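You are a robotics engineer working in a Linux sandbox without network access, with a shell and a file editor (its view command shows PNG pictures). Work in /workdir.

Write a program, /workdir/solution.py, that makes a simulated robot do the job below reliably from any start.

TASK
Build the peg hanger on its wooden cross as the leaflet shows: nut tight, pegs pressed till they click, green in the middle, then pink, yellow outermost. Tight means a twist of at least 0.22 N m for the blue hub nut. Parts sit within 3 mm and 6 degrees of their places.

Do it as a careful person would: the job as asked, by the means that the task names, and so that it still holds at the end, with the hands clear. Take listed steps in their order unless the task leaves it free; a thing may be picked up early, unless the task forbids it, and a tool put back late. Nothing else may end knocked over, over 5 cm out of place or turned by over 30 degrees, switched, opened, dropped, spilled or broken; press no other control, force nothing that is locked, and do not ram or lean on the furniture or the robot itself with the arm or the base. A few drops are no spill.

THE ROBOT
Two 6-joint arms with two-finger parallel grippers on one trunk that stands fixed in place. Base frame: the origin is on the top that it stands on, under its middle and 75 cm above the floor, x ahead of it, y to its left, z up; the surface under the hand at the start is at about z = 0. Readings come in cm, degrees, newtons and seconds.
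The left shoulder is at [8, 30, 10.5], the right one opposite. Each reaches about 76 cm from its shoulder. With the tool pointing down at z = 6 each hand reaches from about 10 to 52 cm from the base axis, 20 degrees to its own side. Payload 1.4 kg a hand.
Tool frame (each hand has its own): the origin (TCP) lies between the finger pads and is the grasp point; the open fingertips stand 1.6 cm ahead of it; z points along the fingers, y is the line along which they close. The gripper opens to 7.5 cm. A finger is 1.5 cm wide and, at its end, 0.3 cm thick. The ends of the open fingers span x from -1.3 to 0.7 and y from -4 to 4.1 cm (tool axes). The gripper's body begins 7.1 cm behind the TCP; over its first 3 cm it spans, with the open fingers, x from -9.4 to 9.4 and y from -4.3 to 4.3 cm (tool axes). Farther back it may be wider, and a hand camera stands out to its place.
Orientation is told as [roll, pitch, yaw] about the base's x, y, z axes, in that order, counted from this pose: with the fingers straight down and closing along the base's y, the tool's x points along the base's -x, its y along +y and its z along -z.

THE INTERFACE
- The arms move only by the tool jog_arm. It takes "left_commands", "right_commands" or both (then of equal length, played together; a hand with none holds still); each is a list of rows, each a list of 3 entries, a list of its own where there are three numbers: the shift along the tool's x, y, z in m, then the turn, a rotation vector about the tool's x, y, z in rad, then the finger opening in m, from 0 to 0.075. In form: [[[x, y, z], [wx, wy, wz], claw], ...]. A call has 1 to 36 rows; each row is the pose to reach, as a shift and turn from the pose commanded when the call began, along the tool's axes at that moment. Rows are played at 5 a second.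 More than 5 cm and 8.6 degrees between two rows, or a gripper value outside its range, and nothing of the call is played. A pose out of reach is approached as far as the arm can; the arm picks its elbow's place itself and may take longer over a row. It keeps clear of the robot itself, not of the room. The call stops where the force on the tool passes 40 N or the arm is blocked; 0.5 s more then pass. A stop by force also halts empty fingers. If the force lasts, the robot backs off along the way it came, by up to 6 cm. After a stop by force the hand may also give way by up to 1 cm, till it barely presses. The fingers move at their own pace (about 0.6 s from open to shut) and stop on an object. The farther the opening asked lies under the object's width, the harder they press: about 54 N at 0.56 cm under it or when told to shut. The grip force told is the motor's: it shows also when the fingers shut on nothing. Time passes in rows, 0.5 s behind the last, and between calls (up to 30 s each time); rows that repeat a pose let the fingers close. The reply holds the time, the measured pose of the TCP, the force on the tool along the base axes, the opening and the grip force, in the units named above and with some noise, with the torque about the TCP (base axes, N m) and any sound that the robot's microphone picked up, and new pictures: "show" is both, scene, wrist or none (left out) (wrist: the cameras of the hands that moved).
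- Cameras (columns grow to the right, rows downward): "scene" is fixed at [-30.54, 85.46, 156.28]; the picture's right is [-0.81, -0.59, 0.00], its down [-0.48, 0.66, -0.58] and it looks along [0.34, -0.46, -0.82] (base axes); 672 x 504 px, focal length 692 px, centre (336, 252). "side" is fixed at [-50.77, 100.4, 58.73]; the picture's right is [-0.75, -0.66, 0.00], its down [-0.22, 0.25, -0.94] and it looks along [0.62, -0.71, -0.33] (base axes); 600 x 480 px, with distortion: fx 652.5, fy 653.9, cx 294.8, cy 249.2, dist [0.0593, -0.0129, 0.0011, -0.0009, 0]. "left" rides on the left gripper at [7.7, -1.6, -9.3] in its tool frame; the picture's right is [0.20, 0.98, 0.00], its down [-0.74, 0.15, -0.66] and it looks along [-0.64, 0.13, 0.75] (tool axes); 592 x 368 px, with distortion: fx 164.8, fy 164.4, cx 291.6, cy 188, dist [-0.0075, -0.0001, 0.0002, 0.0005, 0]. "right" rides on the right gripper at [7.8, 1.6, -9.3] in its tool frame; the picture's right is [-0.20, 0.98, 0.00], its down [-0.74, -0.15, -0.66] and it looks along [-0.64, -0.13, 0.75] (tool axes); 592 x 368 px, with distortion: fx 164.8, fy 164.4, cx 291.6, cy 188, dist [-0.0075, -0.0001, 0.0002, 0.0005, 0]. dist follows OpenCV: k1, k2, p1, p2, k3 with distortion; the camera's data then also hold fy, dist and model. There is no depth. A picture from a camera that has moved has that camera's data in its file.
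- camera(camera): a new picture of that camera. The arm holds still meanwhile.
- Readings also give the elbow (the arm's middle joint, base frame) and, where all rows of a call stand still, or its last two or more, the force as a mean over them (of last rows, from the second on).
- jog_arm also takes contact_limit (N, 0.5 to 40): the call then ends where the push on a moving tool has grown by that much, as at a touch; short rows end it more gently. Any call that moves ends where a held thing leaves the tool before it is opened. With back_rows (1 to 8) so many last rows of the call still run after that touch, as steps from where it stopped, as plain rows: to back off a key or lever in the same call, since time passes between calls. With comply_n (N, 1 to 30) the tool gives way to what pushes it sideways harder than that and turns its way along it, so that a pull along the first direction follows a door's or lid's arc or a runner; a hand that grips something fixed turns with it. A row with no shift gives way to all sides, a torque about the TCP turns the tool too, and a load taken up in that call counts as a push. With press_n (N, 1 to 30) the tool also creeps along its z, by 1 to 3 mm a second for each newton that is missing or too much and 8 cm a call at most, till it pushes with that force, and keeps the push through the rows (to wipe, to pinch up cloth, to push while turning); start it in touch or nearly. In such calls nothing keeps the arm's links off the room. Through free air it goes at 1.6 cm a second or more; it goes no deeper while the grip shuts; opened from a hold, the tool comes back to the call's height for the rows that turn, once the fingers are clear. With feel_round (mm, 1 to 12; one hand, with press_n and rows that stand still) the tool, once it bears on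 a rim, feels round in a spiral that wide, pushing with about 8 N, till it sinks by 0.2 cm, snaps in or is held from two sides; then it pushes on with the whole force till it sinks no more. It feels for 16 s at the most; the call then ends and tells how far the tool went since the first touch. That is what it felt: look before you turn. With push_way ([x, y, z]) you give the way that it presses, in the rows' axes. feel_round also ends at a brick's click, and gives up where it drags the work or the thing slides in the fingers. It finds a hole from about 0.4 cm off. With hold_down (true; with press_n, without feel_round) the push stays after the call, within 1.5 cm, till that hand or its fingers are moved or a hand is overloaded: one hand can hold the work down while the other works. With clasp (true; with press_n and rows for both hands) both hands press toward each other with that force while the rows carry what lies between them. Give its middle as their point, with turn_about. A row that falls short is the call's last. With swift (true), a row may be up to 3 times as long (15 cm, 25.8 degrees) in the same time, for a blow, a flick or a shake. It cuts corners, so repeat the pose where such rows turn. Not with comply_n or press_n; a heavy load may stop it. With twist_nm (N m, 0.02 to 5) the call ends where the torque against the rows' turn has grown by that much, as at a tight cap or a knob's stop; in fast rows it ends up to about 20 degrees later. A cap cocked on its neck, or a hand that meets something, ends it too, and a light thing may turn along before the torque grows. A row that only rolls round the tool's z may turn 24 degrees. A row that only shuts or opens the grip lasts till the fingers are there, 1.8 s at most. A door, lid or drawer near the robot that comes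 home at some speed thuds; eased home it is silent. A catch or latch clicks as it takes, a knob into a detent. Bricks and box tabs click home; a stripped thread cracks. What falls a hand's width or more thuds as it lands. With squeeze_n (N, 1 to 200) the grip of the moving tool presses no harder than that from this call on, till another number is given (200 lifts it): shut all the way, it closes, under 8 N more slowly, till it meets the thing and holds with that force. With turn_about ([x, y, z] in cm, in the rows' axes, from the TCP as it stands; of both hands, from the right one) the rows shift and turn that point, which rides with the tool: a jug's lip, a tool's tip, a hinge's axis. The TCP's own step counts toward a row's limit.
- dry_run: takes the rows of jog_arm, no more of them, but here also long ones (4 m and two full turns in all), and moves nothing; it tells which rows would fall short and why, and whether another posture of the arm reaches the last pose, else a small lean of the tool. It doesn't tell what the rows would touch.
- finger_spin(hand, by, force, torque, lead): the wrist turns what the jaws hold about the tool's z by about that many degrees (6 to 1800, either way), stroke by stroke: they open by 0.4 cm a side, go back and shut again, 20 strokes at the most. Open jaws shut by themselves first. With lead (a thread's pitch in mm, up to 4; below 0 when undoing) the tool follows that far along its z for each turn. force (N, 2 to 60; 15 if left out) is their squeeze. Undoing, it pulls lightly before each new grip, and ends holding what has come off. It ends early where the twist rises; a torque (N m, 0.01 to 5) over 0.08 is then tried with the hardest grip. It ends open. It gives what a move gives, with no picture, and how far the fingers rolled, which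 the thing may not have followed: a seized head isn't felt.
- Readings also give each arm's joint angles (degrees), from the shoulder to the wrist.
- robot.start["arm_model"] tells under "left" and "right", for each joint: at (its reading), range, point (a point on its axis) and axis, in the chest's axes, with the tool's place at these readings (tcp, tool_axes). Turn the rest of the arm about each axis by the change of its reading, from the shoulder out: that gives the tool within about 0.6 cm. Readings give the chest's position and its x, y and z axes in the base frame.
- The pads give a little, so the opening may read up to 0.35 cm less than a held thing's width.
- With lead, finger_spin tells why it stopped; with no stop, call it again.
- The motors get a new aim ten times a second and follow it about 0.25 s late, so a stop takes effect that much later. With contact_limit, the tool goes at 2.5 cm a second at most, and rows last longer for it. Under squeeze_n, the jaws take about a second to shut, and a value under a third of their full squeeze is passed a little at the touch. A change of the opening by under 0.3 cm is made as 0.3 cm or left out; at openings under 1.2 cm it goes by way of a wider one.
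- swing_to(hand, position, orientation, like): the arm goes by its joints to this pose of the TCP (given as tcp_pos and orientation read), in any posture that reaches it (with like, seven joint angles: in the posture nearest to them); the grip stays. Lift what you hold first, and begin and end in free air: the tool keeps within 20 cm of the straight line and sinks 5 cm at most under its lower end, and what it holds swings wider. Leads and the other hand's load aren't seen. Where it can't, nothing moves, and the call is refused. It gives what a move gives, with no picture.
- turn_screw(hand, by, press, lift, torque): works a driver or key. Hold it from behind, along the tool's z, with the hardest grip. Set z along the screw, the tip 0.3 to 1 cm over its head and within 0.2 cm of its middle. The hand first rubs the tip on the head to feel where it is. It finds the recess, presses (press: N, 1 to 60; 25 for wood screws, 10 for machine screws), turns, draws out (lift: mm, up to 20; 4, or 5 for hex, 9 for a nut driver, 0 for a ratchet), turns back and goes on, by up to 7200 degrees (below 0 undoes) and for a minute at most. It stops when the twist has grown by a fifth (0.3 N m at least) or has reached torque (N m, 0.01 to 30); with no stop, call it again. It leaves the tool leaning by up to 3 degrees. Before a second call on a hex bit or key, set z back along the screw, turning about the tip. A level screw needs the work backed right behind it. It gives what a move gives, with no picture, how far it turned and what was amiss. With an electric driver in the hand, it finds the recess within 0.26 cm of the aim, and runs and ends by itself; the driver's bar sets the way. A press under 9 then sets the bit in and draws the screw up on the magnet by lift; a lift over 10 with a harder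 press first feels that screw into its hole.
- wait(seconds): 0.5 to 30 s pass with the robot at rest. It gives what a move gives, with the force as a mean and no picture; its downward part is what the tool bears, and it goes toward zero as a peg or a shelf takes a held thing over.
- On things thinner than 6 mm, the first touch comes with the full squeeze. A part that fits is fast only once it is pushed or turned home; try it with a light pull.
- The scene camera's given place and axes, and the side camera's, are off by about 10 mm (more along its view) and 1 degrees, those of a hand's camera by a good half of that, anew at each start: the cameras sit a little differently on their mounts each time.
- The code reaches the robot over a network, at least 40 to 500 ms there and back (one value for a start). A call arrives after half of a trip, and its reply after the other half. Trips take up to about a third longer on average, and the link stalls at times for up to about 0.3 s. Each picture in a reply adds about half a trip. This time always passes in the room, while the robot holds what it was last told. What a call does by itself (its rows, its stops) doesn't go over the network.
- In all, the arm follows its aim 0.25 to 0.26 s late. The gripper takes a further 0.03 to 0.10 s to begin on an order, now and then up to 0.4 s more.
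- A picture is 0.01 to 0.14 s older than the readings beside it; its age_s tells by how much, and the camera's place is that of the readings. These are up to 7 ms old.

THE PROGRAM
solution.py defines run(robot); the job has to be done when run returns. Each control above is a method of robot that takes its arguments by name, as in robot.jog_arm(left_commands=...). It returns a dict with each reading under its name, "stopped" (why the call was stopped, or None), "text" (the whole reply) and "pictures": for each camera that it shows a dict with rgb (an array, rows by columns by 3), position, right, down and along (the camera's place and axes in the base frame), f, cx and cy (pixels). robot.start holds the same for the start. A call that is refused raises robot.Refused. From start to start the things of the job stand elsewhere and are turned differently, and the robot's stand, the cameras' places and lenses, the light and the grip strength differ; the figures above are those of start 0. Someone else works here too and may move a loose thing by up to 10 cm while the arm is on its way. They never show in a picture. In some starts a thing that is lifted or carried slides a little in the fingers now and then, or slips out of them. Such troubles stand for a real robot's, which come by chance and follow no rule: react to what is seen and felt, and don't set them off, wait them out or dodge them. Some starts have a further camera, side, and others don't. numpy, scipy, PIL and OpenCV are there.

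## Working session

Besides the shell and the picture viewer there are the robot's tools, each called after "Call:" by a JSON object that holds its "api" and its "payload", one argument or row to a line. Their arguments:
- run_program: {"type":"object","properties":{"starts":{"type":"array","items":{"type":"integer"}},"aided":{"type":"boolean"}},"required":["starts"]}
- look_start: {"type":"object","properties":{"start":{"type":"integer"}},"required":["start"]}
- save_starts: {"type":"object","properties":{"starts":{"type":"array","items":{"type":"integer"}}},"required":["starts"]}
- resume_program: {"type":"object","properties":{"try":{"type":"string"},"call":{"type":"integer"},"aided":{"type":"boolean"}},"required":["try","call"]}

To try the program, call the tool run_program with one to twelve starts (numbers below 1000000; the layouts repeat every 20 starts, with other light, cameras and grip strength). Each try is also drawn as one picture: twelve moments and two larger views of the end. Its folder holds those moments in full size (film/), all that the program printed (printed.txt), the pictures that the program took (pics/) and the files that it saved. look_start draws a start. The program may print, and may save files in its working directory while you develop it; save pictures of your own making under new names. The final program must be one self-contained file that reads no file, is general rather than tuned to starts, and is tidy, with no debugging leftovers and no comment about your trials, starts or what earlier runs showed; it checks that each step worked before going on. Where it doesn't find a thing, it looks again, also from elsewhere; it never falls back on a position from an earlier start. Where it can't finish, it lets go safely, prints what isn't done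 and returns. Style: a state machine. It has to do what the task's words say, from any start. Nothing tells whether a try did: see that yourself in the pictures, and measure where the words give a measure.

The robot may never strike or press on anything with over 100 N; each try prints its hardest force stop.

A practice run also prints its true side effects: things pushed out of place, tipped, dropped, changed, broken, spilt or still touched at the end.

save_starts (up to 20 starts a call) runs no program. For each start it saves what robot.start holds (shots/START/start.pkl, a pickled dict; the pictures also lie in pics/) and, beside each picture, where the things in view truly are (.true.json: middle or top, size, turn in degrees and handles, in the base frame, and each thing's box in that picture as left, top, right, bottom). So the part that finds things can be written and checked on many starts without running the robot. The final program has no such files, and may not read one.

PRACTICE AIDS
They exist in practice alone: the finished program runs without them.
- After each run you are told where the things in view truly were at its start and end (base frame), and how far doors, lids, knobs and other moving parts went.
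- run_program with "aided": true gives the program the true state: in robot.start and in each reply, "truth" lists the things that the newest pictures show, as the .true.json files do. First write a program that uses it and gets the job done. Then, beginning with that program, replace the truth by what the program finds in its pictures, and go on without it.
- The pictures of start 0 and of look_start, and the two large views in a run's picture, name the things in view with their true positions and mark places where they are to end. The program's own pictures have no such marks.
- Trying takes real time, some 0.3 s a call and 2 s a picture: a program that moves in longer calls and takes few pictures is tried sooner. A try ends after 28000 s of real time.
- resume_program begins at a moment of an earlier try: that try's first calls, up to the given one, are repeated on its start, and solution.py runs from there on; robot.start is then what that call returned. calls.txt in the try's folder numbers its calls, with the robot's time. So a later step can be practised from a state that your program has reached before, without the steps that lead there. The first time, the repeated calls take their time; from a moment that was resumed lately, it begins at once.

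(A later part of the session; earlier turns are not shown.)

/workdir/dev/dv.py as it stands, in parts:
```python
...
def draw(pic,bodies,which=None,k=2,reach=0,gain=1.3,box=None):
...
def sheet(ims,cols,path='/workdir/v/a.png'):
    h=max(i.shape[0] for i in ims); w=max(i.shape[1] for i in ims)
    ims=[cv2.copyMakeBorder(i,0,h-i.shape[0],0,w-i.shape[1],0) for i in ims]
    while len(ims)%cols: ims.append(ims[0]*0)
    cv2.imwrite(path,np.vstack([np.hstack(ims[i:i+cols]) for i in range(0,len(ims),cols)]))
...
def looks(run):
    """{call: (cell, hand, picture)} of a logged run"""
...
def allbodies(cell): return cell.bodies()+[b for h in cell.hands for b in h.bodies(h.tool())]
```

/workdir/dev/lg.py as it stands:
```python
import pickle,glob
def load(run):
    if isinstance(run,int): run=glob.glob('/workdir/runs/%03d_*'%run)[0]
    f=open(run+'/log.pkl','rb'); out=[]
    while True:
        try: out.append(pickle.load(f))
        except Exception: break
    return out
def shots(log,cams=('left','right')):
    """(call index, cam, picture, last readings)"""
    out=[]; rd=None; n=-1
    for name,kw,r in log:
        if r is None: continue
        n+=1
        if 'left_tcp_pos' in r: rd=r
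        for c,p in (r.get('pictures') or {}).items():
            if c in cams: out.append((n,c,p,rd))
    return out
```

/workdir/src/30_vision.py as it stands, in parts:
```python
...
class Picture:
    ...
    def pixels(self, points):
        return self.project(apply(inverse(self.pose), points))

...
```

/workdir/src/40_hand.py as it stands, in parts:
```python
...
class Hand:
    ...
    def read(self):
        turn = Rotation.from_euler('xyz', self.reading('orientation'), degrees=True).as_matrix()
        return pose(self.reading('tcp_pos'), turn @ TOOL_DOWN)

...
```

```bash
cd /workdir
cat dev/cal.py dev/par.py | cut -c1-220
```

```text
exec(open('/workdir/dev/dv.py').read()); exec(open('/workdir/dev/par.py').read())
import os
S=[s for s in lg.shots(lg.load(3)) if s[0]<=39]+[s for s in lg.shots(lg.load(2))] if os.path.exists('runs/002_start0/log.pkl') else [s for s in lg.shots(lg.load(3)) if s[0]<=39]
pics=[Picture(s[2]) for s in S]
extra=[]
for n,c in (('029','right'),('031','right'),('033','right'),('036','left'),('038','left'),('040','left'),('043','left'),('026','right')):
    d=json.load(open(f'runs/002_start0/pics/{n}_{c}.json')); d['rgb']=cv2.imread(f'runs/002_start0/pics/{n}_{c}.png')[...,::-1]
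    pics.append(Picture(d)); S.append((0,c,d,{c+'_width':7.5}))
mount={c:inverse(tool_read(S[i][3],c))@pics[i].told for i,c in ((0,'right'),(1,'left'))}
dims={'b':dict(D0),'p':dict(P0),'a':dict(A0),'n':dict(N0),'f':dict(F0)}
fixed={'b':['hr','bz','br','sz','rx','rdx','pz','hz0'],'p':['top','li'],'a':['sz','L'],'n':['fr','sz','sr'],'f':['az','ax1','bx1','cx1','dx1','dz']}
rack=[(GREEN,41.5,-21),(PINK,27.5,-27),(PINK,27.5,-15),(PINK,34.5,-21),(PINK,41.5,-27),(YELLOW,27.5,-21),(YELLOW,34.5,-27),(YELLOW,34.5,-15),(YELLOW,41.5,-15)]
def armpose(c,yaw,tilt=0): return pose(c,rot(EZ,yaw)@rot(EY,tilt))@pose((-4.75,0,-1))
items=[('b',lambda d:board_solids(d),pose((35,4,0)))]+[('p',(lambda c:lambda d:peg_solids(d,c))(c),pose((x,y,1.4),rot(EZ,-90))) for c,x,y in rack]
items+=[('a',arm_solids,armpose(*a)) for a in (((23.5,37,1.8),17),((38.2,31,2.7),0),((28.2,24.8,1.8),97),((44.4,22.4,2.4),170,8))]
items+=[('n',nut_solids,pose((39.2,45.8,0)))]
items=[list(i) for i in items]
table=(Shape([box(-5,60,-55,60,-1,0,TABLE,False)]),pose())
hand={c:np.eye(4) for c in mount}
if os.path.exists('dev/cal.pkl'):
    dims,hand,pp,ip=pickle.load(open('dev/cal.pkl','rb'))
    for p,T in zip(pics,pp): p.pose=T
    for i,T in zip(items,ip): i[2]=T
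names=[(k,n) for k in dims for n in dims[k] if n not in fixed[k]]
free=[i for i,it in enumerate(items) if it[0] in 'an']
def scene(j):
    c=S[j][1]; w=S[j][3][c+'_width']
    fb=lambda d:finger_solids(d,w)
    return items+[['f',fb,pics[j].pose@inverse(mount[c])@hand[c]]]
def bodies(j,shapes): 
    sc=scene(j)
    return [(s,it[2]) for s,it in zip(shapes,sc)]+[(Shape(sc[-1][1](dims['f'])),sc[-1][2]),table]
if __name__=='__main__':
  for reach in map(float,sys.argv[1:]):
    shapes=[Shape(it[1](dims[it[0]])) for it in items]
    nd=len(names); no=6*len(free); N=nd+no+12+6*len(pics)
    H=np.eye(N)*1e-2; g=np.zeros(N); H[:nd,:nd]+=np.eye(nd)*30; H[nd:nd+no,nd:nd+no]+=np.eye(no)*np.tile([100,100,100,1e3,1e3,1e3],len(free)); st={}
    for k,c in enumerate(mount):
        o=nd+no+6*k; I=spread(0.3,0.05); H[o:o+6,o:o+6]+=I*20; g[o:o+6]+=20*I@to_twist(hand[c])
    for j,p in enumerate(pics):
        B=bodies(j,shapes); sc=scene(j); c=S[j][1]
        if reach>9:
            tool=p.pose@inverse(mount[c]); old=p.pose; p.pose=mount[c]
            f=Fit([(p,[(B[-2][0],hand[c])])],B[:-2]+[table],inverse(tool),spread(1,4),frame=np.eye(4),reaches=(20,12,8),traced=10)
            p.pose=inverse(f.place)@mount[c]; continue
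        for i,it in enumerate(sc):
            ids,px,n,w=p.match(B,i,reach,3); sh=B[i][0]
            if not len(ids): continue
            miss,slope,w=Fit._misses(it[2],np.zeros(6),p,sh.points[ids],px,n,w)
            J=np.zeros((len(ids),N)); c0=corners(it[1](dims[it[0]]))
            for a,(k,nm) in enumerate(names):
                if k==it[0]:
                    dc=(corners(it[1]({**dims[k],nm:dims[k][nm]+1e-3}))-c0)/1e-3
                    e=sh.edges[ids]; s=sh.share[ids][:,None]
                    J[:,a]=((dc[e[:,0]]*(1-s)+dc[e[:,1]]*s)*slope[:,:3]).sum(1)
            if i in free: o=nd+6*free.index(i); J[:,o:o+6]=slope
            if it[0]=='f': o=nd+no+6*list(mount).index(c); J[:,o:o+6]=slope
            else:
                o=nd+no+12+6*j
                J[:,o:o+6]=-Fit._misses(p.pose,np.zeros(6),p,apply(inverse(p.pose)@it[2],sh.points[ids]),px,n,w)[1]
            t=w/(1+(miss/max(reach/3,0.5))**2)**1.5
            H+=J.T@(J*t[:,None]); g+=J.T@(t*miss); st.setdefault(it[0],[]).extend(miss[w>0.1])
    if reach<=9:
        x=-np.linalg.solve(H,g)
        for a,(k,nm) in enumerate(names): dims[k][nm]+=x[a]
        for a,i in enumerate(free): items[i][2]=items[i][2]@from_twist(x[nd+6*a:nd+6*a+6])
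        for k,c in enumerate(mount): hand[c]=hand[c]@from_twist(x[nd+no+6*k:][:6])
        for j,p in enumerate(pics): p.pose=p.pose@from_twist(x[nd+no+12+6*j:][:6])
        print(reach,{k:(len(v),round(float(np.median(np.abs(v))),2)) for k,v in st.items()})
  pickle.dump((dims,hand,[p.pose for p in pics],[i[2] for i in items]),open('dev/cal.pkl','wb'))
  for k in dims: print(k,' '.join('%s=%.2f'%a for a in dims[k].items()))
  print({c:to_twist(h) for c,h in hand.items()})
# parametric shapes for measuring dimensions
D0=dict(bx0=-13.5,bx1=13.5,by0=-36,by1=36,br=1.0,bz=0.8,f0=4.7,f1=13.2,fw=0.5,fz=8.2,p0=3.0,p1=4.6,pw=1.0,pz=7.8,
 hr=4.6,hz0=7.8,hz1=8.2,sr=0.7,sz=10.6,rx=-0.5,rdx=7.0,rw=0.8,ry0=-33,ry1=-17,rz=1.3,l0=0.2,l1=7.2,lw=0.4,ly0=15.5,ly1=34,lz=1.7)
def board_solids(d):
    g=type('g',(),d)
    s=[prism(rounded(g.bx0,g.bx1,g.by0,g.by1,g.br),0.79,g.bz,MAT)]
    for k in range(4):
        T=pose(turn=rot(EZ,90*k))
        s+=[moved(box(g.f0,g.f1,-g.fw,g.fw,0.8,g.fz,WOOD),T),moved(box(g.p0,g.p1,-g.pw,g.pw,0.8,g.pz,WOOD),T)]
    s+=[prism(arc(0,0,g.hr,n=40),g.hz0,g.hz1,BLUE),prism(arc(0,0,g.sr,n=12),g.hz1,g.sz,BLUE)]
    for k in (-1,0,1):
        x=g.rx+k*g.rdx; s.append(box(x-g.rw,x+g.rw,g.ry0,g.ry1,0.8,g.rz,WOOD))
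    for x in (g.l0,g.l1): s.append(box(x-g.lw,x+g.lw,g.ly0,g.ly1,0.8,g.lz,WOOD))
    return s
F0=dict(ax0=-0.3,ax1=0.3,ay1=0.15,az=1.6, bx0=-0.9,bx1=0.55,by1=0.45, cx0=-2.2,cx1=0.8,cy0=0.05,cy1=1.7, dx0=-4.3,dx1=1.2,dy0=0.3,dy1=3.1,dz=-6.3)
def finger_solids(d,w):
    g=type('g',(),d)
    sec=[(g.az,g.ax0,g.ax1,0,g.ay1),(0.0,g.bx0,g.bx1,0,g.by1),(-3,g.cx0,g.cx1,g.cy0,g.cy1),(g.dz,g.dx0,g.dx1,g.dy0,g.dy1)]
    s=[]
    for sg in (1,-1):
        r=[[(x0,sg*(w/2+y0),z),(x1,sg*(w/2+y0),z),(x1,sg*(w/2+y1),z),(x0,sg*(w/2+y1),z)] for z,x0,x1,y0,y1 in sec]
        s+=[loft(r[k],r[k+1],DARK) for k in range(3)]
    s.append(box(-8,0.5,-6,6,-12,-6.3,DARK,False))
    return s
P0=dict(sr=0.6,s1=1.2,tw=0.65,hw=0.35,mw=0.8,mz=4.3,ww=0.75,wz=3.0,lw=1.05,lz=1.2,li=0.8,top=6.2)
def peg_solids(d,col):
    g=type('g',(),d)
    T=pose(turn=np.array([[1,0,0],[0,0,-1],[0,1,0.]]))
    s=[prism(arc(0,0,g.sr,n=12),0,g.s1,col)]
    s.append(moved(prism([(-g.hw,g.top),(-g.mw,g.mz),(-g.ww,g.wz),(g.ww,g.wz),(g.mw,g.mz),(g.hw,g.top)],-g.tw,g.tw,col),T))
    for sg in (1,-1):
        s.append(moved(prism([(sg*g.ww,g.wz),(sg*g.lw,g.lz),(sg*g.li,g.lz),(0,g.wz)],-g.tw,g.tw,col),T))
    return s
P0=dict(sr=0.6,s1=1.0,tw=0.65,hw=0.45,mw=0.9,mz=4.7,ww=0.7,wz=3.4,lw=1.05,lz=1.2,li=0.8,top=6.2)
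def peg_solids(d,col):
    g=type('g',(),d)
    T=pose(turn=np.array([[1,0,0],[0,0,-1],[0,1,0.]]))
    s=[prism(arc(0,0,g.sr,n=12),0,g.s1,col)]
    s.append(moved(prism([(-g.hw,g.top),(-g.mw,g.mz),(-g.ww,g.wz),(g.ww,g.wz),(g.mw,g.mz),(g.hw,g.top)],-g.tw,g.tw,col),T))
    s.append(moved(prism([(g.ww,g.wz),(g.lw,g.lz),(-g.lw,g.lz),(-g.ww,g.wz)],-g.tw,g.tw,col),T))
    return s
A0=dict(w=0.6,h=1.3,er=0.8,L=10.3,s1=4.9,s2=9.7,sr=0.28,sz=2.0)
def arm_solids(d):
    g=type('g',(),d)
    s=[prism(arc(0,0,g.er,n=16),0,g.h,WHITE),prism(np.vstack([[(0,g.w),(0,-g.w)],arc(g.L-g.w,0,g.w,-90,180,7)]),0,g.h,WHITE)]
    s+=[prism(arc(x,0,g.sr,n=8),g.h,g.sz,WHITE) for x in (g.s1,g.s2)]
    return s
N0=dict(fr=2.9,fz=0.3,br=1.7,bz=2.3,sr=0.28,sz=3.0)
def nut_solids(d):
    g=type('g',(),d)
    return [prism(arc(0,0,g.fr,n=28),0,g.fz,BLUE),prism(arc(0,0,g.br,n=20),g.fz,g.bz,BLUE),prism(arc(0,0,g.sr,n=8),g.bz,g.sz,BLUE)]
def corners(solids): return np.vstack([np.vstack(s[:2]) for s in solids])

def finger_solids(d,w):
    g=type('g',(),d)
    sec=[(g.az,g.ax0,0.7,0,g.ay1),(0.7,g.ex0,0.7,0,g.ey1),(-0.5,g.bx0,0.7,g.by0,g.by1),(-3,g.cx0,0.75,g.cy0,g.cy1),(-5.0,g.dx0,0.8,g.dy0,g.dy1),(-6.1,-7.0,0.8,0.35,2.35)]
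    s=[]
    for sg in (1,-1):
        r=[[(x0,sg*(w/2+y0),z),(x1,sg*(w/2+y0),z),(x1,sg*(w/2+y1),z),(x0,sg*(w/2+y1),z)] for z,x0,x1,y0,y1 in sec]
        s+=[loft(r[k],r[k+1],DARK,k<4) for k in range(5)]
    s.append(box(-9,0.8,-5,5,-12,-5.9,DARK,False))
    return s
```

```bash
cd /workdir && export OMP_NUM_THREADS=1 && python - <<'E'
exec(open('dev/dv.py').read())
L=looks('runs/008_start0')
ims=[]
def crop(p,pt,half,k):
    c=p.pixels(np.array(pt,float)); 
    x0=int(np.clip(c[0]-half,0,592-2*half)); y0=int(np.clip(c[1]-half,0,368-2*half)); return (x0,y0,x0+2*half,y0+2*half)
ks=sorted(L)
print(ks)
for n,pt,half in ((222,(0,0,13.5),50),(223,(0,0,13.5),50),(225,(0,0,13.5),50),(298,(0,0,13),90),(97,(4.2,41.8,1.5),50),(325,(-6.8,-0.4,12),50)):
    k=min(L,key=lambda m:abs(m-n)); cell,h,p=L[k]; B=allbodies(cell)
    ims.append(draw(p,B,which=range(2,len(B)),k=300/half,box=crop(p,pt,half,0),gain=1.6))
sheet(ims,3)
E
```

```text
[1, 2, 3, 4, 5, 6, 9, 13, 14, 17, 18, 25, 26, 28, 29, 32, 36, 37, 40, 41, 46, 47, 49, 50, 53, 57, 58, 61, 62, 67, 68, 70, 71, 74, 78, 79, 82, 83, 88, 89, 91, 93, 97, 101, 102, 105, 106, 107, 108, 112, 119, 126, 133, 140, 147, 154, 161, 168, 175, 182, 189, 198, 199, 201, 202, 203, 204, 207, 211, 212, 215, 216, 218, 219, 222, 223, 225, 226, 229, 233, 234, 237, 238, 240, 241, 244, 245, 247, 248, 251, 255, 256, 259, 260, 262, 263, 272, 273, 275, 277, 280, 284, 285, 288, 289, 291, 292, 298, 299, 301, 303, 307, 311, 312, 315, 316, 318, 319, 325, 326, 328, 329, 332, 336, 337, 340, 341, 343, 344, 349, 350, 352, 354, 357]
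```

View /workdir/v/a.png

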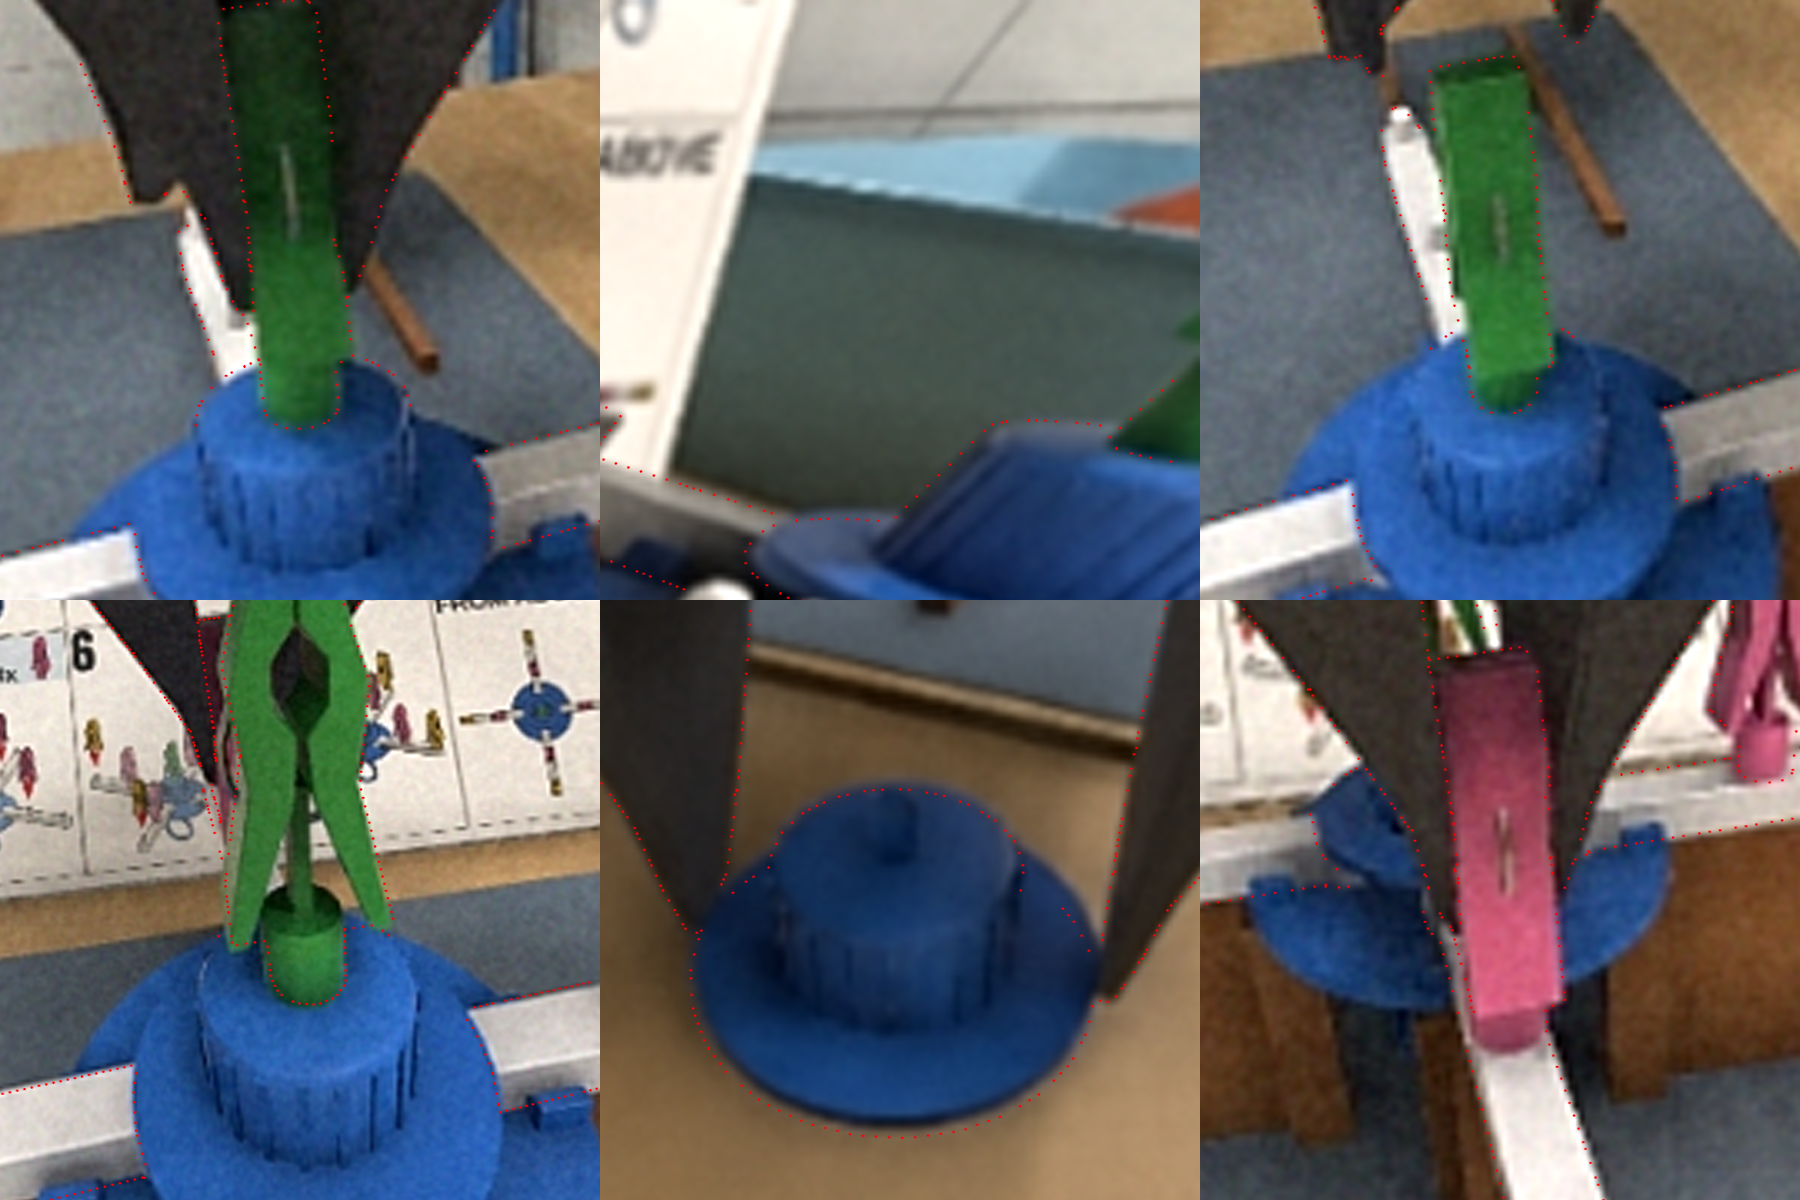

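```bash
cd /workdir && wc -l src/*.py dev/*.py && cat src/00_head.py src/10_geom.py src/15_models.py src/17_kinds.py
```

```text
     6 src/00_head.py
   156 src/10_geom.py
    75 src/15_models.py
    38 src/17_kinds.py
   110 src/20_kin.py
   193 src/30_vision.py
    62 src/35_find.py
   215 src/40_hand.py
    77 src/45_cell.py
    14 dev/build.py
    72 dev/cal.py
    38 dev/dv.py
    16 dev/e1.py
    22 dev/e2.py
    15 dev/e3.py
    59 dev/e4.py
   101 dev/e5.py
    17 dev/kin.py
    18 dev/lg.py
    47 dev/log.py
    59 dev/mock.py
    62 dev/par.py
     7 dev/t1.py
    22 dev/t10.py
    12 dev/t2.py
    24 dev/t3.py
    19 dev/t4.py
    17 dev/t5.py
    35 dev/t6.py
    19 dev/t7.py
    24 dev/t8.py
    17 dev/t9.py
    21 dev/x0.py
    30 dev/x1.py
    89 dev/xlib.py
  1808 total
import itertools

import cv2
import numpy as np
from scipy import ndimage
from scipy.spatial.transform import Rotation
# ---------------------------------------------------------------------------
# Poses (4 x 4 matrices, centimetres)
# ---------------------------------------------------------------------------
EX, EY, EZ = np.eye(3)
TOOL_DOWN = np.diag([-1.0, 1.0, -1.0])


def unit(v):
    return v / np.linalg.norm(v, axis=-1, keepdims=True)


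def rot(axis, degrees):
    return Rotation.from_rotvec(unit(np.asarray(axis, float)) * np.radians(degrees)).as_matrix()


def pose(position=(0, 0, 0), turn=None):
    out = np.eye(4)
    out[:3, 3] = position
    if turn is not None:
        out[:3, :3] = turn
    return out


def inverse(a):
    return pose(-a[:3, :3].T @ a[:3, 3], a[:3, :3].T)


def apply(a, points):
    return np.asarray(points, float) @ a[:3, :3].T + a[:3, 3]


def from_twist(x):
    return pose(x[:3], Rotation.from_rotvec(x[3:]).as_matrix())


def to_twist(a):
    return np.r_[a[:3, 3], Rotation.from_matrix(a[:3, :3]).as_rotvec()]


def shifted(a, shift):
    """One pose, or a stack of them, moved along the outer frame's axes."""
    return pose(shift) @ a


def gap(a, b):
    """Distance (cm) and angle (degrees) between two poses."""
    x = to_twist(inverse(a) @ b)
    return np.linalg.norm(x[:3]), np.degrees(np.linalg.norm(x[3:]))


def angle(u, v):
    return np.degrees(np.arccos(np.clip(unit(u) @ unit(v), -1, 1)))


def heading(v):
    return np.degrees(np.arctan2(v[1], v[0]))


def wrap(degrees):
    return (degrees + 180) % 360 - 180


def spread(cm, degrees):
    """Information matrix of a pose that is known this well along and about its own axes."""
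    return np.diag(1 / np.r_[np.ones(3) * cm, np.ones(3) * np.radians(degrees)] ** 2)


# ---------------------------------------------------------------------------
# Shapes: unions of convex solids
# ---------------------------------------------------------------------------
TABLE, MAT, WOOD, BLUE, WHITE, PINK, YELLOW, GREEN, DARK, OTHER = range(10)


def loft(lower, upper, colour, traced=True):
    """Convex solid between two polygons; only traced solids lend their outline to a fit."""
    return np.asarray(lower, float), np.asarray(upper, float), colour, traced


def prism(outline, z0, z1, colour, traced=True):
    outline = np.asarray(outline, float)
    one = np.ones((len(outline), 1))
    return loft(np.hstack([outline, z0 * one]), np.hstack([outline, z1 * one]), colour, traced)


def box(x0, x1, y0, y1, z0, z1, colour, traced=True):
    return prism([(x0, y0), (x1, y0), (x1, y1), (x0, y1)], z0, z1, colour, traced)


def arc(x, y, radius, start=0, sweep=360, n=12):
    a = np.radians(start + np.linspace(0, sweep, n, endpoint=sweep < 360))
    return np.c_[x + radius * np.cos(a), y + radius * np.sin(a)]


def rounded(x0, x1, y0, y1, r):
    return np.vstack([arc(x1 - r, y1 - r, r, 0, 90, 4), arc(x0 + r, y1 - r, r, 90, 90, 4),
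                      arc(x0 + r, y0 + r, r, 180, 90, 4), arc(x1 - r, y0 + r, r, 270, 90, 4)])


def moved(solid, a):
    return (apply(a, solid[0]), apply(a, solid[1])) + solid[2:]


class Shape:
    """Convex solids as planes (for rays and clearances) and as points along their edges."""

    def __init__(self, solids, spacing=0.2):
        corners, normals, offsets, first, edges = [], [], [], [], []
        for index, (lower, upper, _, traced) in enumerate(solids):
            n, v, f = len(lower), len(corners), len(normals)
            middle = (lower.mean(0) + upper.mean(0)) / 2
            faces = np.concatenate([[lower[[0, n // 3, 2 * n // 3]], upper[[0, n // 3, 2 * n // 3]]],
                                    np.stack([lower, np.roll(lower, -1, 0), upper], 1)])
            outward = unit(np.cross(faces[:, 1] - faces[:, 0], faces[:, 2] - faces[:, 0]))
            outward *= np.sign((outward * (faces[:, 0] - middle)).sum(1))[:, None]
            normals += list(outward)
            offsets += list((outward * faces[:, 0]).sum(1))
            corners += list(lower) + list(upper)
            first.append(f)
            for k in range(n if traced else 0):
                j, side = (k + 1) % n, f + 2 + k
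                edges += [(v + k, v + j, f, side, index), (v + n + k, v + n + j, f + 1, side, index),
                          (v + j, v + n + j, side, f + 2 + j, index)]
        self.corners, self.normals, self.offsets = np.array(corners), np.array(normals), np.array(offsets)
        self.first = np.array(first)
        self.colours = np.array([s[2] for s in solids])
        self.middle = (self.corners.min(0) + self.corners.max(0)) / 2
        self.radius = np.linalg.norm(self.corners - self.middle, axis=1).max()
        edges = np.array(edges, int).reshape(-1, 5)
        span = self.corners[edges[:, 1]] - self.corners[edges[:, 0]]
        counts = np.maximum(1, np.round(np.linalg.norm(span, axis=1) / spacing)).astype(int)
        self.edges = np.repeat(edges, counts, axis=0)
        self.share = np.concatenate([(np.arange(c) + 0.5) / c for c in counts] or [np.zeros(0)])
        span = np.repeat(span, counts, axis=0)
        self.points = self.corners[self.edges[:, 0]] + self.share[:, None] * span
        self.tangents = unit(span)

    def cast(self, origin, rays):
        """Distance along each unit ray to the first solid (inf for a miss), and that solid."""
        distance, solid = np.full(len(rays), np.inf), np.zeros(len(rays), int)
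        to_middle = self.middle - origin
        along = rays @ to_middle
        near = np.flatnonzero(to_middle @ to_middle - np.maximum(along, 0) ** 2 < self.radius ** 2)
        if len(near):
            slope = (rays[near] @ self.normals.T).astype(np.float32)
            slope[slope == 0] = 1e-9
            t = (self.offsets - self.normals @ origin).astype(np.float32) / slope
            enter = np.maximum.reduceat(np.where(slope < 0, t, -np.inf), self.first, axis=1)
            leave = np.minimum.reduceat(np.where(slope > 0, t, np.inf), self.first, axis=1)
            enter[(enter >= leave) | (enter <= 0)] = np.inf
            distance[near], solid[near] = enter.min(1), enter.argmin(1)
        return distance, solid

    def distance(self, points):
        """A lower bound of each point's distance to the shape (negative inside)."""
        beyond = points @ self.normals.T - self.offsets
        return np.maximum.reduceat(beyond, self.first, axis=1).min(1)
# ---------------------------------------------------------------------------
# The kit and its surroundings. The board's frame is the program's world:
# origin on the table under the hub, x toward the leaflet, z up.
# ---------------------------------------------------------------------------
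MAT_TOP, RACK_TOP, HUB_TOP, PIN_RADIUS = 0.8, 1.4, 8.3, 2.4
BAR, ARM_STUDS = 1.2, {PINK: 4.4, YELLOW: 9.4}
NUT_BODY, NUT_TOP = 3.4, 2.2
PEG_THICKNESS = 1.3
QUARTERS = [pose(turn=rot(EZ, 90 * k)) for k in range(4)]
RACK_STUDS = [(x, y, RACK_TOP) for x in (-7.5, -0.5, 6.5) for y in (-31.0, -25.0, -19.0)]
UPRIGHT = pose(turn=rot(EX, 90))

RACKS_AND_RAILS = ([box(x - 0.87, x + 0.87, -33, -17, MAT_TOP, RACK_TOP, WOOD) for x in (-7.5, -0.5, 6.5)]
                   + [box(x - 0.35, x + 0.35, 16.05, 33.45, MAT_TOP, 1.72, WOOD) for x in (0, 7)])
FINS = [moved(box(4.7, 12.78, -0.48, 0.48, MAT_TOP, 8.27, WOOD), q) for q in QUARTERS]
LUGS = [moved(box(3.5, 4.4, side * 0.75, side * 1.05, HUB_TOP, 8.9, BLUE, False), q)
        for q in QUARTERS for side in (1, -1)]
LEAFLET = loft([(17, -24.7, 0), (36, -24.7, 0), (36, 17.7, 0), (17, 17.7, 0)],
               [(34, -24.7, 29), (36, -24.7, 29), (36, 17.7, 29), (34, 17.7, 29)], OTHER, False)
BOARD = Shape([prism(rounded(-13.07, 13.07, -35.57, 35.57, 1.0), MAT_TOP - 0.01, MAT_TOP, MAT),
               prism(arc(0, 0, 4.6, n=36), 7.8, 8.35, BLUE), prism(arc(0, 0, 0.62, n=8), HUB_TOP, 10.6, BLUE)]
              + [moved(box(3.2, 4.68, -1.17, 1.17, MAT_TOP, 7.8, WOOD), q) for q in QUARTERS]
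              + FINS + RACKS_AND_RAILS, 0.3)
ROOM = Shape([box(-28, 38, -58, 48, -1, 0, TABLE, False), LEAFLET])
FURNITURE = ([box(-60, 60, -90, 90, -5, 0, TABLE), box(38, 60, -90, 90, 0, 90, OTHER), LEAFLET,
              box(8, 38, -68.5, -37.2, 0, 11, OTHER), box(-13.5, 13.5, -36, 36, -1, MAT_TOP, MAT),
              prism(arc(0, 0, 4.7), 0, HUB_TOP, BLUE), prism(arc(0, 0, 0.7, n=6), HUB_TOP, 10.6, BLUE)]
             + FINS + LUGS + RACKS_AND_RAILS)

# An arm's frame lies under its eye, x along the bar; nut and peg stand on their origins.
ARM = Shape([prism(arc(0, 0, 0.78, n=16), 0.05, 1.17, WHITE),
             prism(np.vstack([[(0, 0.57), (0, -0.57)], arc(9.72, 0, 0.57, -90, 180, 7)]), 0.05, 1.17, WHITE)]
            + [prism(arc(x, 0, 0.27, n=8), 1.17, 2.0, WHITE) for x in ARM_STUDS.values()], 0.12)
ARM_HULL = [box(-0.8, 0.8, -0.8, 0.8, 0, BAR, WHITE), box(0, 10.3, -0.6, 0.6, 0, BAR, WHITE)] + [
    box(x - 0.3, x + 0.3, -0.3, 0.3, BAR, 2.0, WHITE) for x in ARM_STUDS.values()]
NUT = Shape([prism(arc(0, 0, 2.9, n=28), 0, 0.25, BLUE), prism(arc(0, 0, 1.68, n=20), 0.25, 2.1, BLUE),
             prism(arc(0, 0, 0.28, n=8), 2.1, 3.0, BLUE)], 0.15)
NUT_HULL = [prism(arc(0, 0, 2.95), 0, 0.3, BLUE), prism(arc(0, 0, 1.75), 0.3, NUT_TOP, BLUE),
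            box(-0.3, 0.3, -0.3, 0.3, NUT_TOP, 3.0, BLUE)]
PEG_HEAD = [(-0.35, 6.2), (-0.77, 4.82), (-0.65, 3.54), (0.65, 3.54), (0.77, 4.82), (0.35, 6.2)]
PEG_LEGS = [(0.65, 3.54), (1.09, 1.38), (-1.09, 1.38), (-0.65, 3.54)]
PEGS = {c: Shape([prism(arc(0, 0, 0.58), 0, 1.16, c)]
                 + [moved(prism(o, -0.64, 0.64, c), UPRIGHT) for o in (PEG_HEAD, PEG_LEGS)], 0.12)
        for c in (GREEN, PINK, YELLOW)}
PEG_HULL = [box(-0.6, 0.6, -0.6, 0.6, 0, 1.3, OTHER), box(-1.1, 1.1, -0.65, 0.65, 1.3, 3.5, OTHER),
            box(-0.8, 0.8, -0.65, 0.65, 3.5, 6.2, OTHER)]

# Cross-sections of a finger in the tool's frame: z, x from and to, y from and to beyond the pad.
FINGER = np.array([(1.6, -0.48, 0.7, 0, 0.2), (0.7, -1.38, 0.7, 0, 0.4), (-0.5, -2.31, 0.7, 0.02, 0.54),
                   (-3.0, -4.59, 0.75, 0.19, 1.45), (-5.0, -6.19, 0.8, 0.28, 2.27),
                   (-6.1, -7.0, 0.8, 0.35, 2.35)])


def gripper_shape(width):
    solids = [box(-9, 0.8, -5.2, 5.2, -20, -5.9, DARK, False)]
    for side in (1, -1):
        rings = [[(x, side * (width / 2 + y), z) for x, y in ((x0, y0), (x1, y0), (x1, y1), (x0, y1))]
                 for z, x0, x1, y0, y1 in FINGER]
        solids += [loft(rings[k], rings[k + 1], DARK, k < 4) for k in range(5)]
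    return Shape(solids, 0.1)


def gripper_balls(width, camera):
    """Balls (x, y, z, radius in the tool's frame) that cover fingers, body, wrist and camera."""
    balls = []
    for z in (1.5, 0.9, 0.2, -0.6, -1.5, -2.5, -3.7, -5.0):
        x0, x1, y0, y1 = (np.interp(-z, -FINGER[:, 0], FINGER[:, k]) for k in range(1, 5))
        r = (y1 - y0) / 2
        for x in np.linspace(x0 + r, x1 - r, 2 + int((x1 - x0) / (0.7 + 2 * r))):
            balls += [(x, side * (width / 2 + y0 + r), z, r) for side in (1, -1)]
    reach = max(3.4, width / 2 + 1.2)
    balls += [(x, y, -7.6, 1.9) for x in np.linspace(-7.8, -0.7, 4) for y in np.linspace(-reach, reach, 4)]
    balls += [(-CRANK, 0, z, 3.8) for z in (-11.0, -14.0, -17.0)]
    balls += [(8.2, camera[1], -10, 2.2), (5, camera[1], -12, 1.7), (2, camera[1] / 2, -13, 1.7)]
    return np.array(balls)
def pinch(point, yaw, tilt, pad):
    """Tool pose, tilted about its closing axis, that has its own point `pad` at `point`."""
    return pose(point, rot(EZ, yaw) @ rot(EY, tilt) @ TOOL_DOWN) @ pose(-np.array(pad, float))


class Kind:
    """What the program knows of one kind of part.

    grasps: (cost, tool pose in the part's frame, width between the pads).
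    balls: cover it while it is carried. turns: yaws at which it looks and fits the same.
    """

    def __init__(self, name, colour, shape, hull, balls, grasps, turns, hover):
        self.name, self.colour, self.shape, self.hull, self.hover = name, colour, shape, hull, hover
        self.balls = np.array(balls, float)
        self.costs, self.grasps, self.widths = (np.array(a) for a in zip(*grasps))
        self.turns = np.array([pose(turn=rot(EZ, yaw)) for yaw in turns])


class Part:
    def __init__(self, kind, place):
        self.kind, self.place = kind, place
        self.seat = None


ARM_KIND = Kind(
    'arm', WHITE, ARM, ARM_HULL, [(x, 0, 0.8, 0.9) for x in np.linspace(0, 9.7, 9)],
    [(abs(tilt) / 20 + abs(x - 3.4) / 2 + 2 * (z - 0.65), pinch((x, 0, z), yaw, tilt, (-0.05, 0, 1.15)), BAR)
     for x in (3.4, 4.6, 6.0) for z in (0.65, 0.85) for yaw in (0, 180) for tilt in range(-35, 36, 5)], [0], 3.5)
NUT_KIND = Kind(
    'nut', BLUE, NUT, NUT_HULL, [(x, y, 0.3, 0.6) for x, y in arc(0, 0, 2.4)] + [(0, 0, 1.5, 1.8)],
    [(abs(tilt) / 10, pinch((0, 0, 1.1 + abs(tilt) / 100), yaw, tilt, (-0.1, 0, 1.1)), NUT_BODY)
     for yaw in range(0, 360, 20) for tilt in range(-25, 26, 5)], range(0, 360, 20), 3.5)
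PEG_GRASPS = [(abs(tilt) / 30 + abs(z - 3.8) / 2, pinch((0, 0, z), yaw, tilt, (-0.4, 0, 0.4)), PEG_THICKNESS)
              for z in (3.8, 4.5, 5.2, 5.8) for yaw in (0, 180) for tilt in range(-48, 49, 3)]
PEG_KINDS = {colour: Kind(name, colour, PEGS[colour], PEG_HULL, [(0, 0, z, 0.9) for z in np.linspace(0.7, 5.5, 6)],
                          PEG_GRASPS, [0, 180], 5.0)
             for colour, name in ((GREEN, 'green peg'), (PINK, 'pink peg'), (YELLOW, 'yellow peg'))}
```

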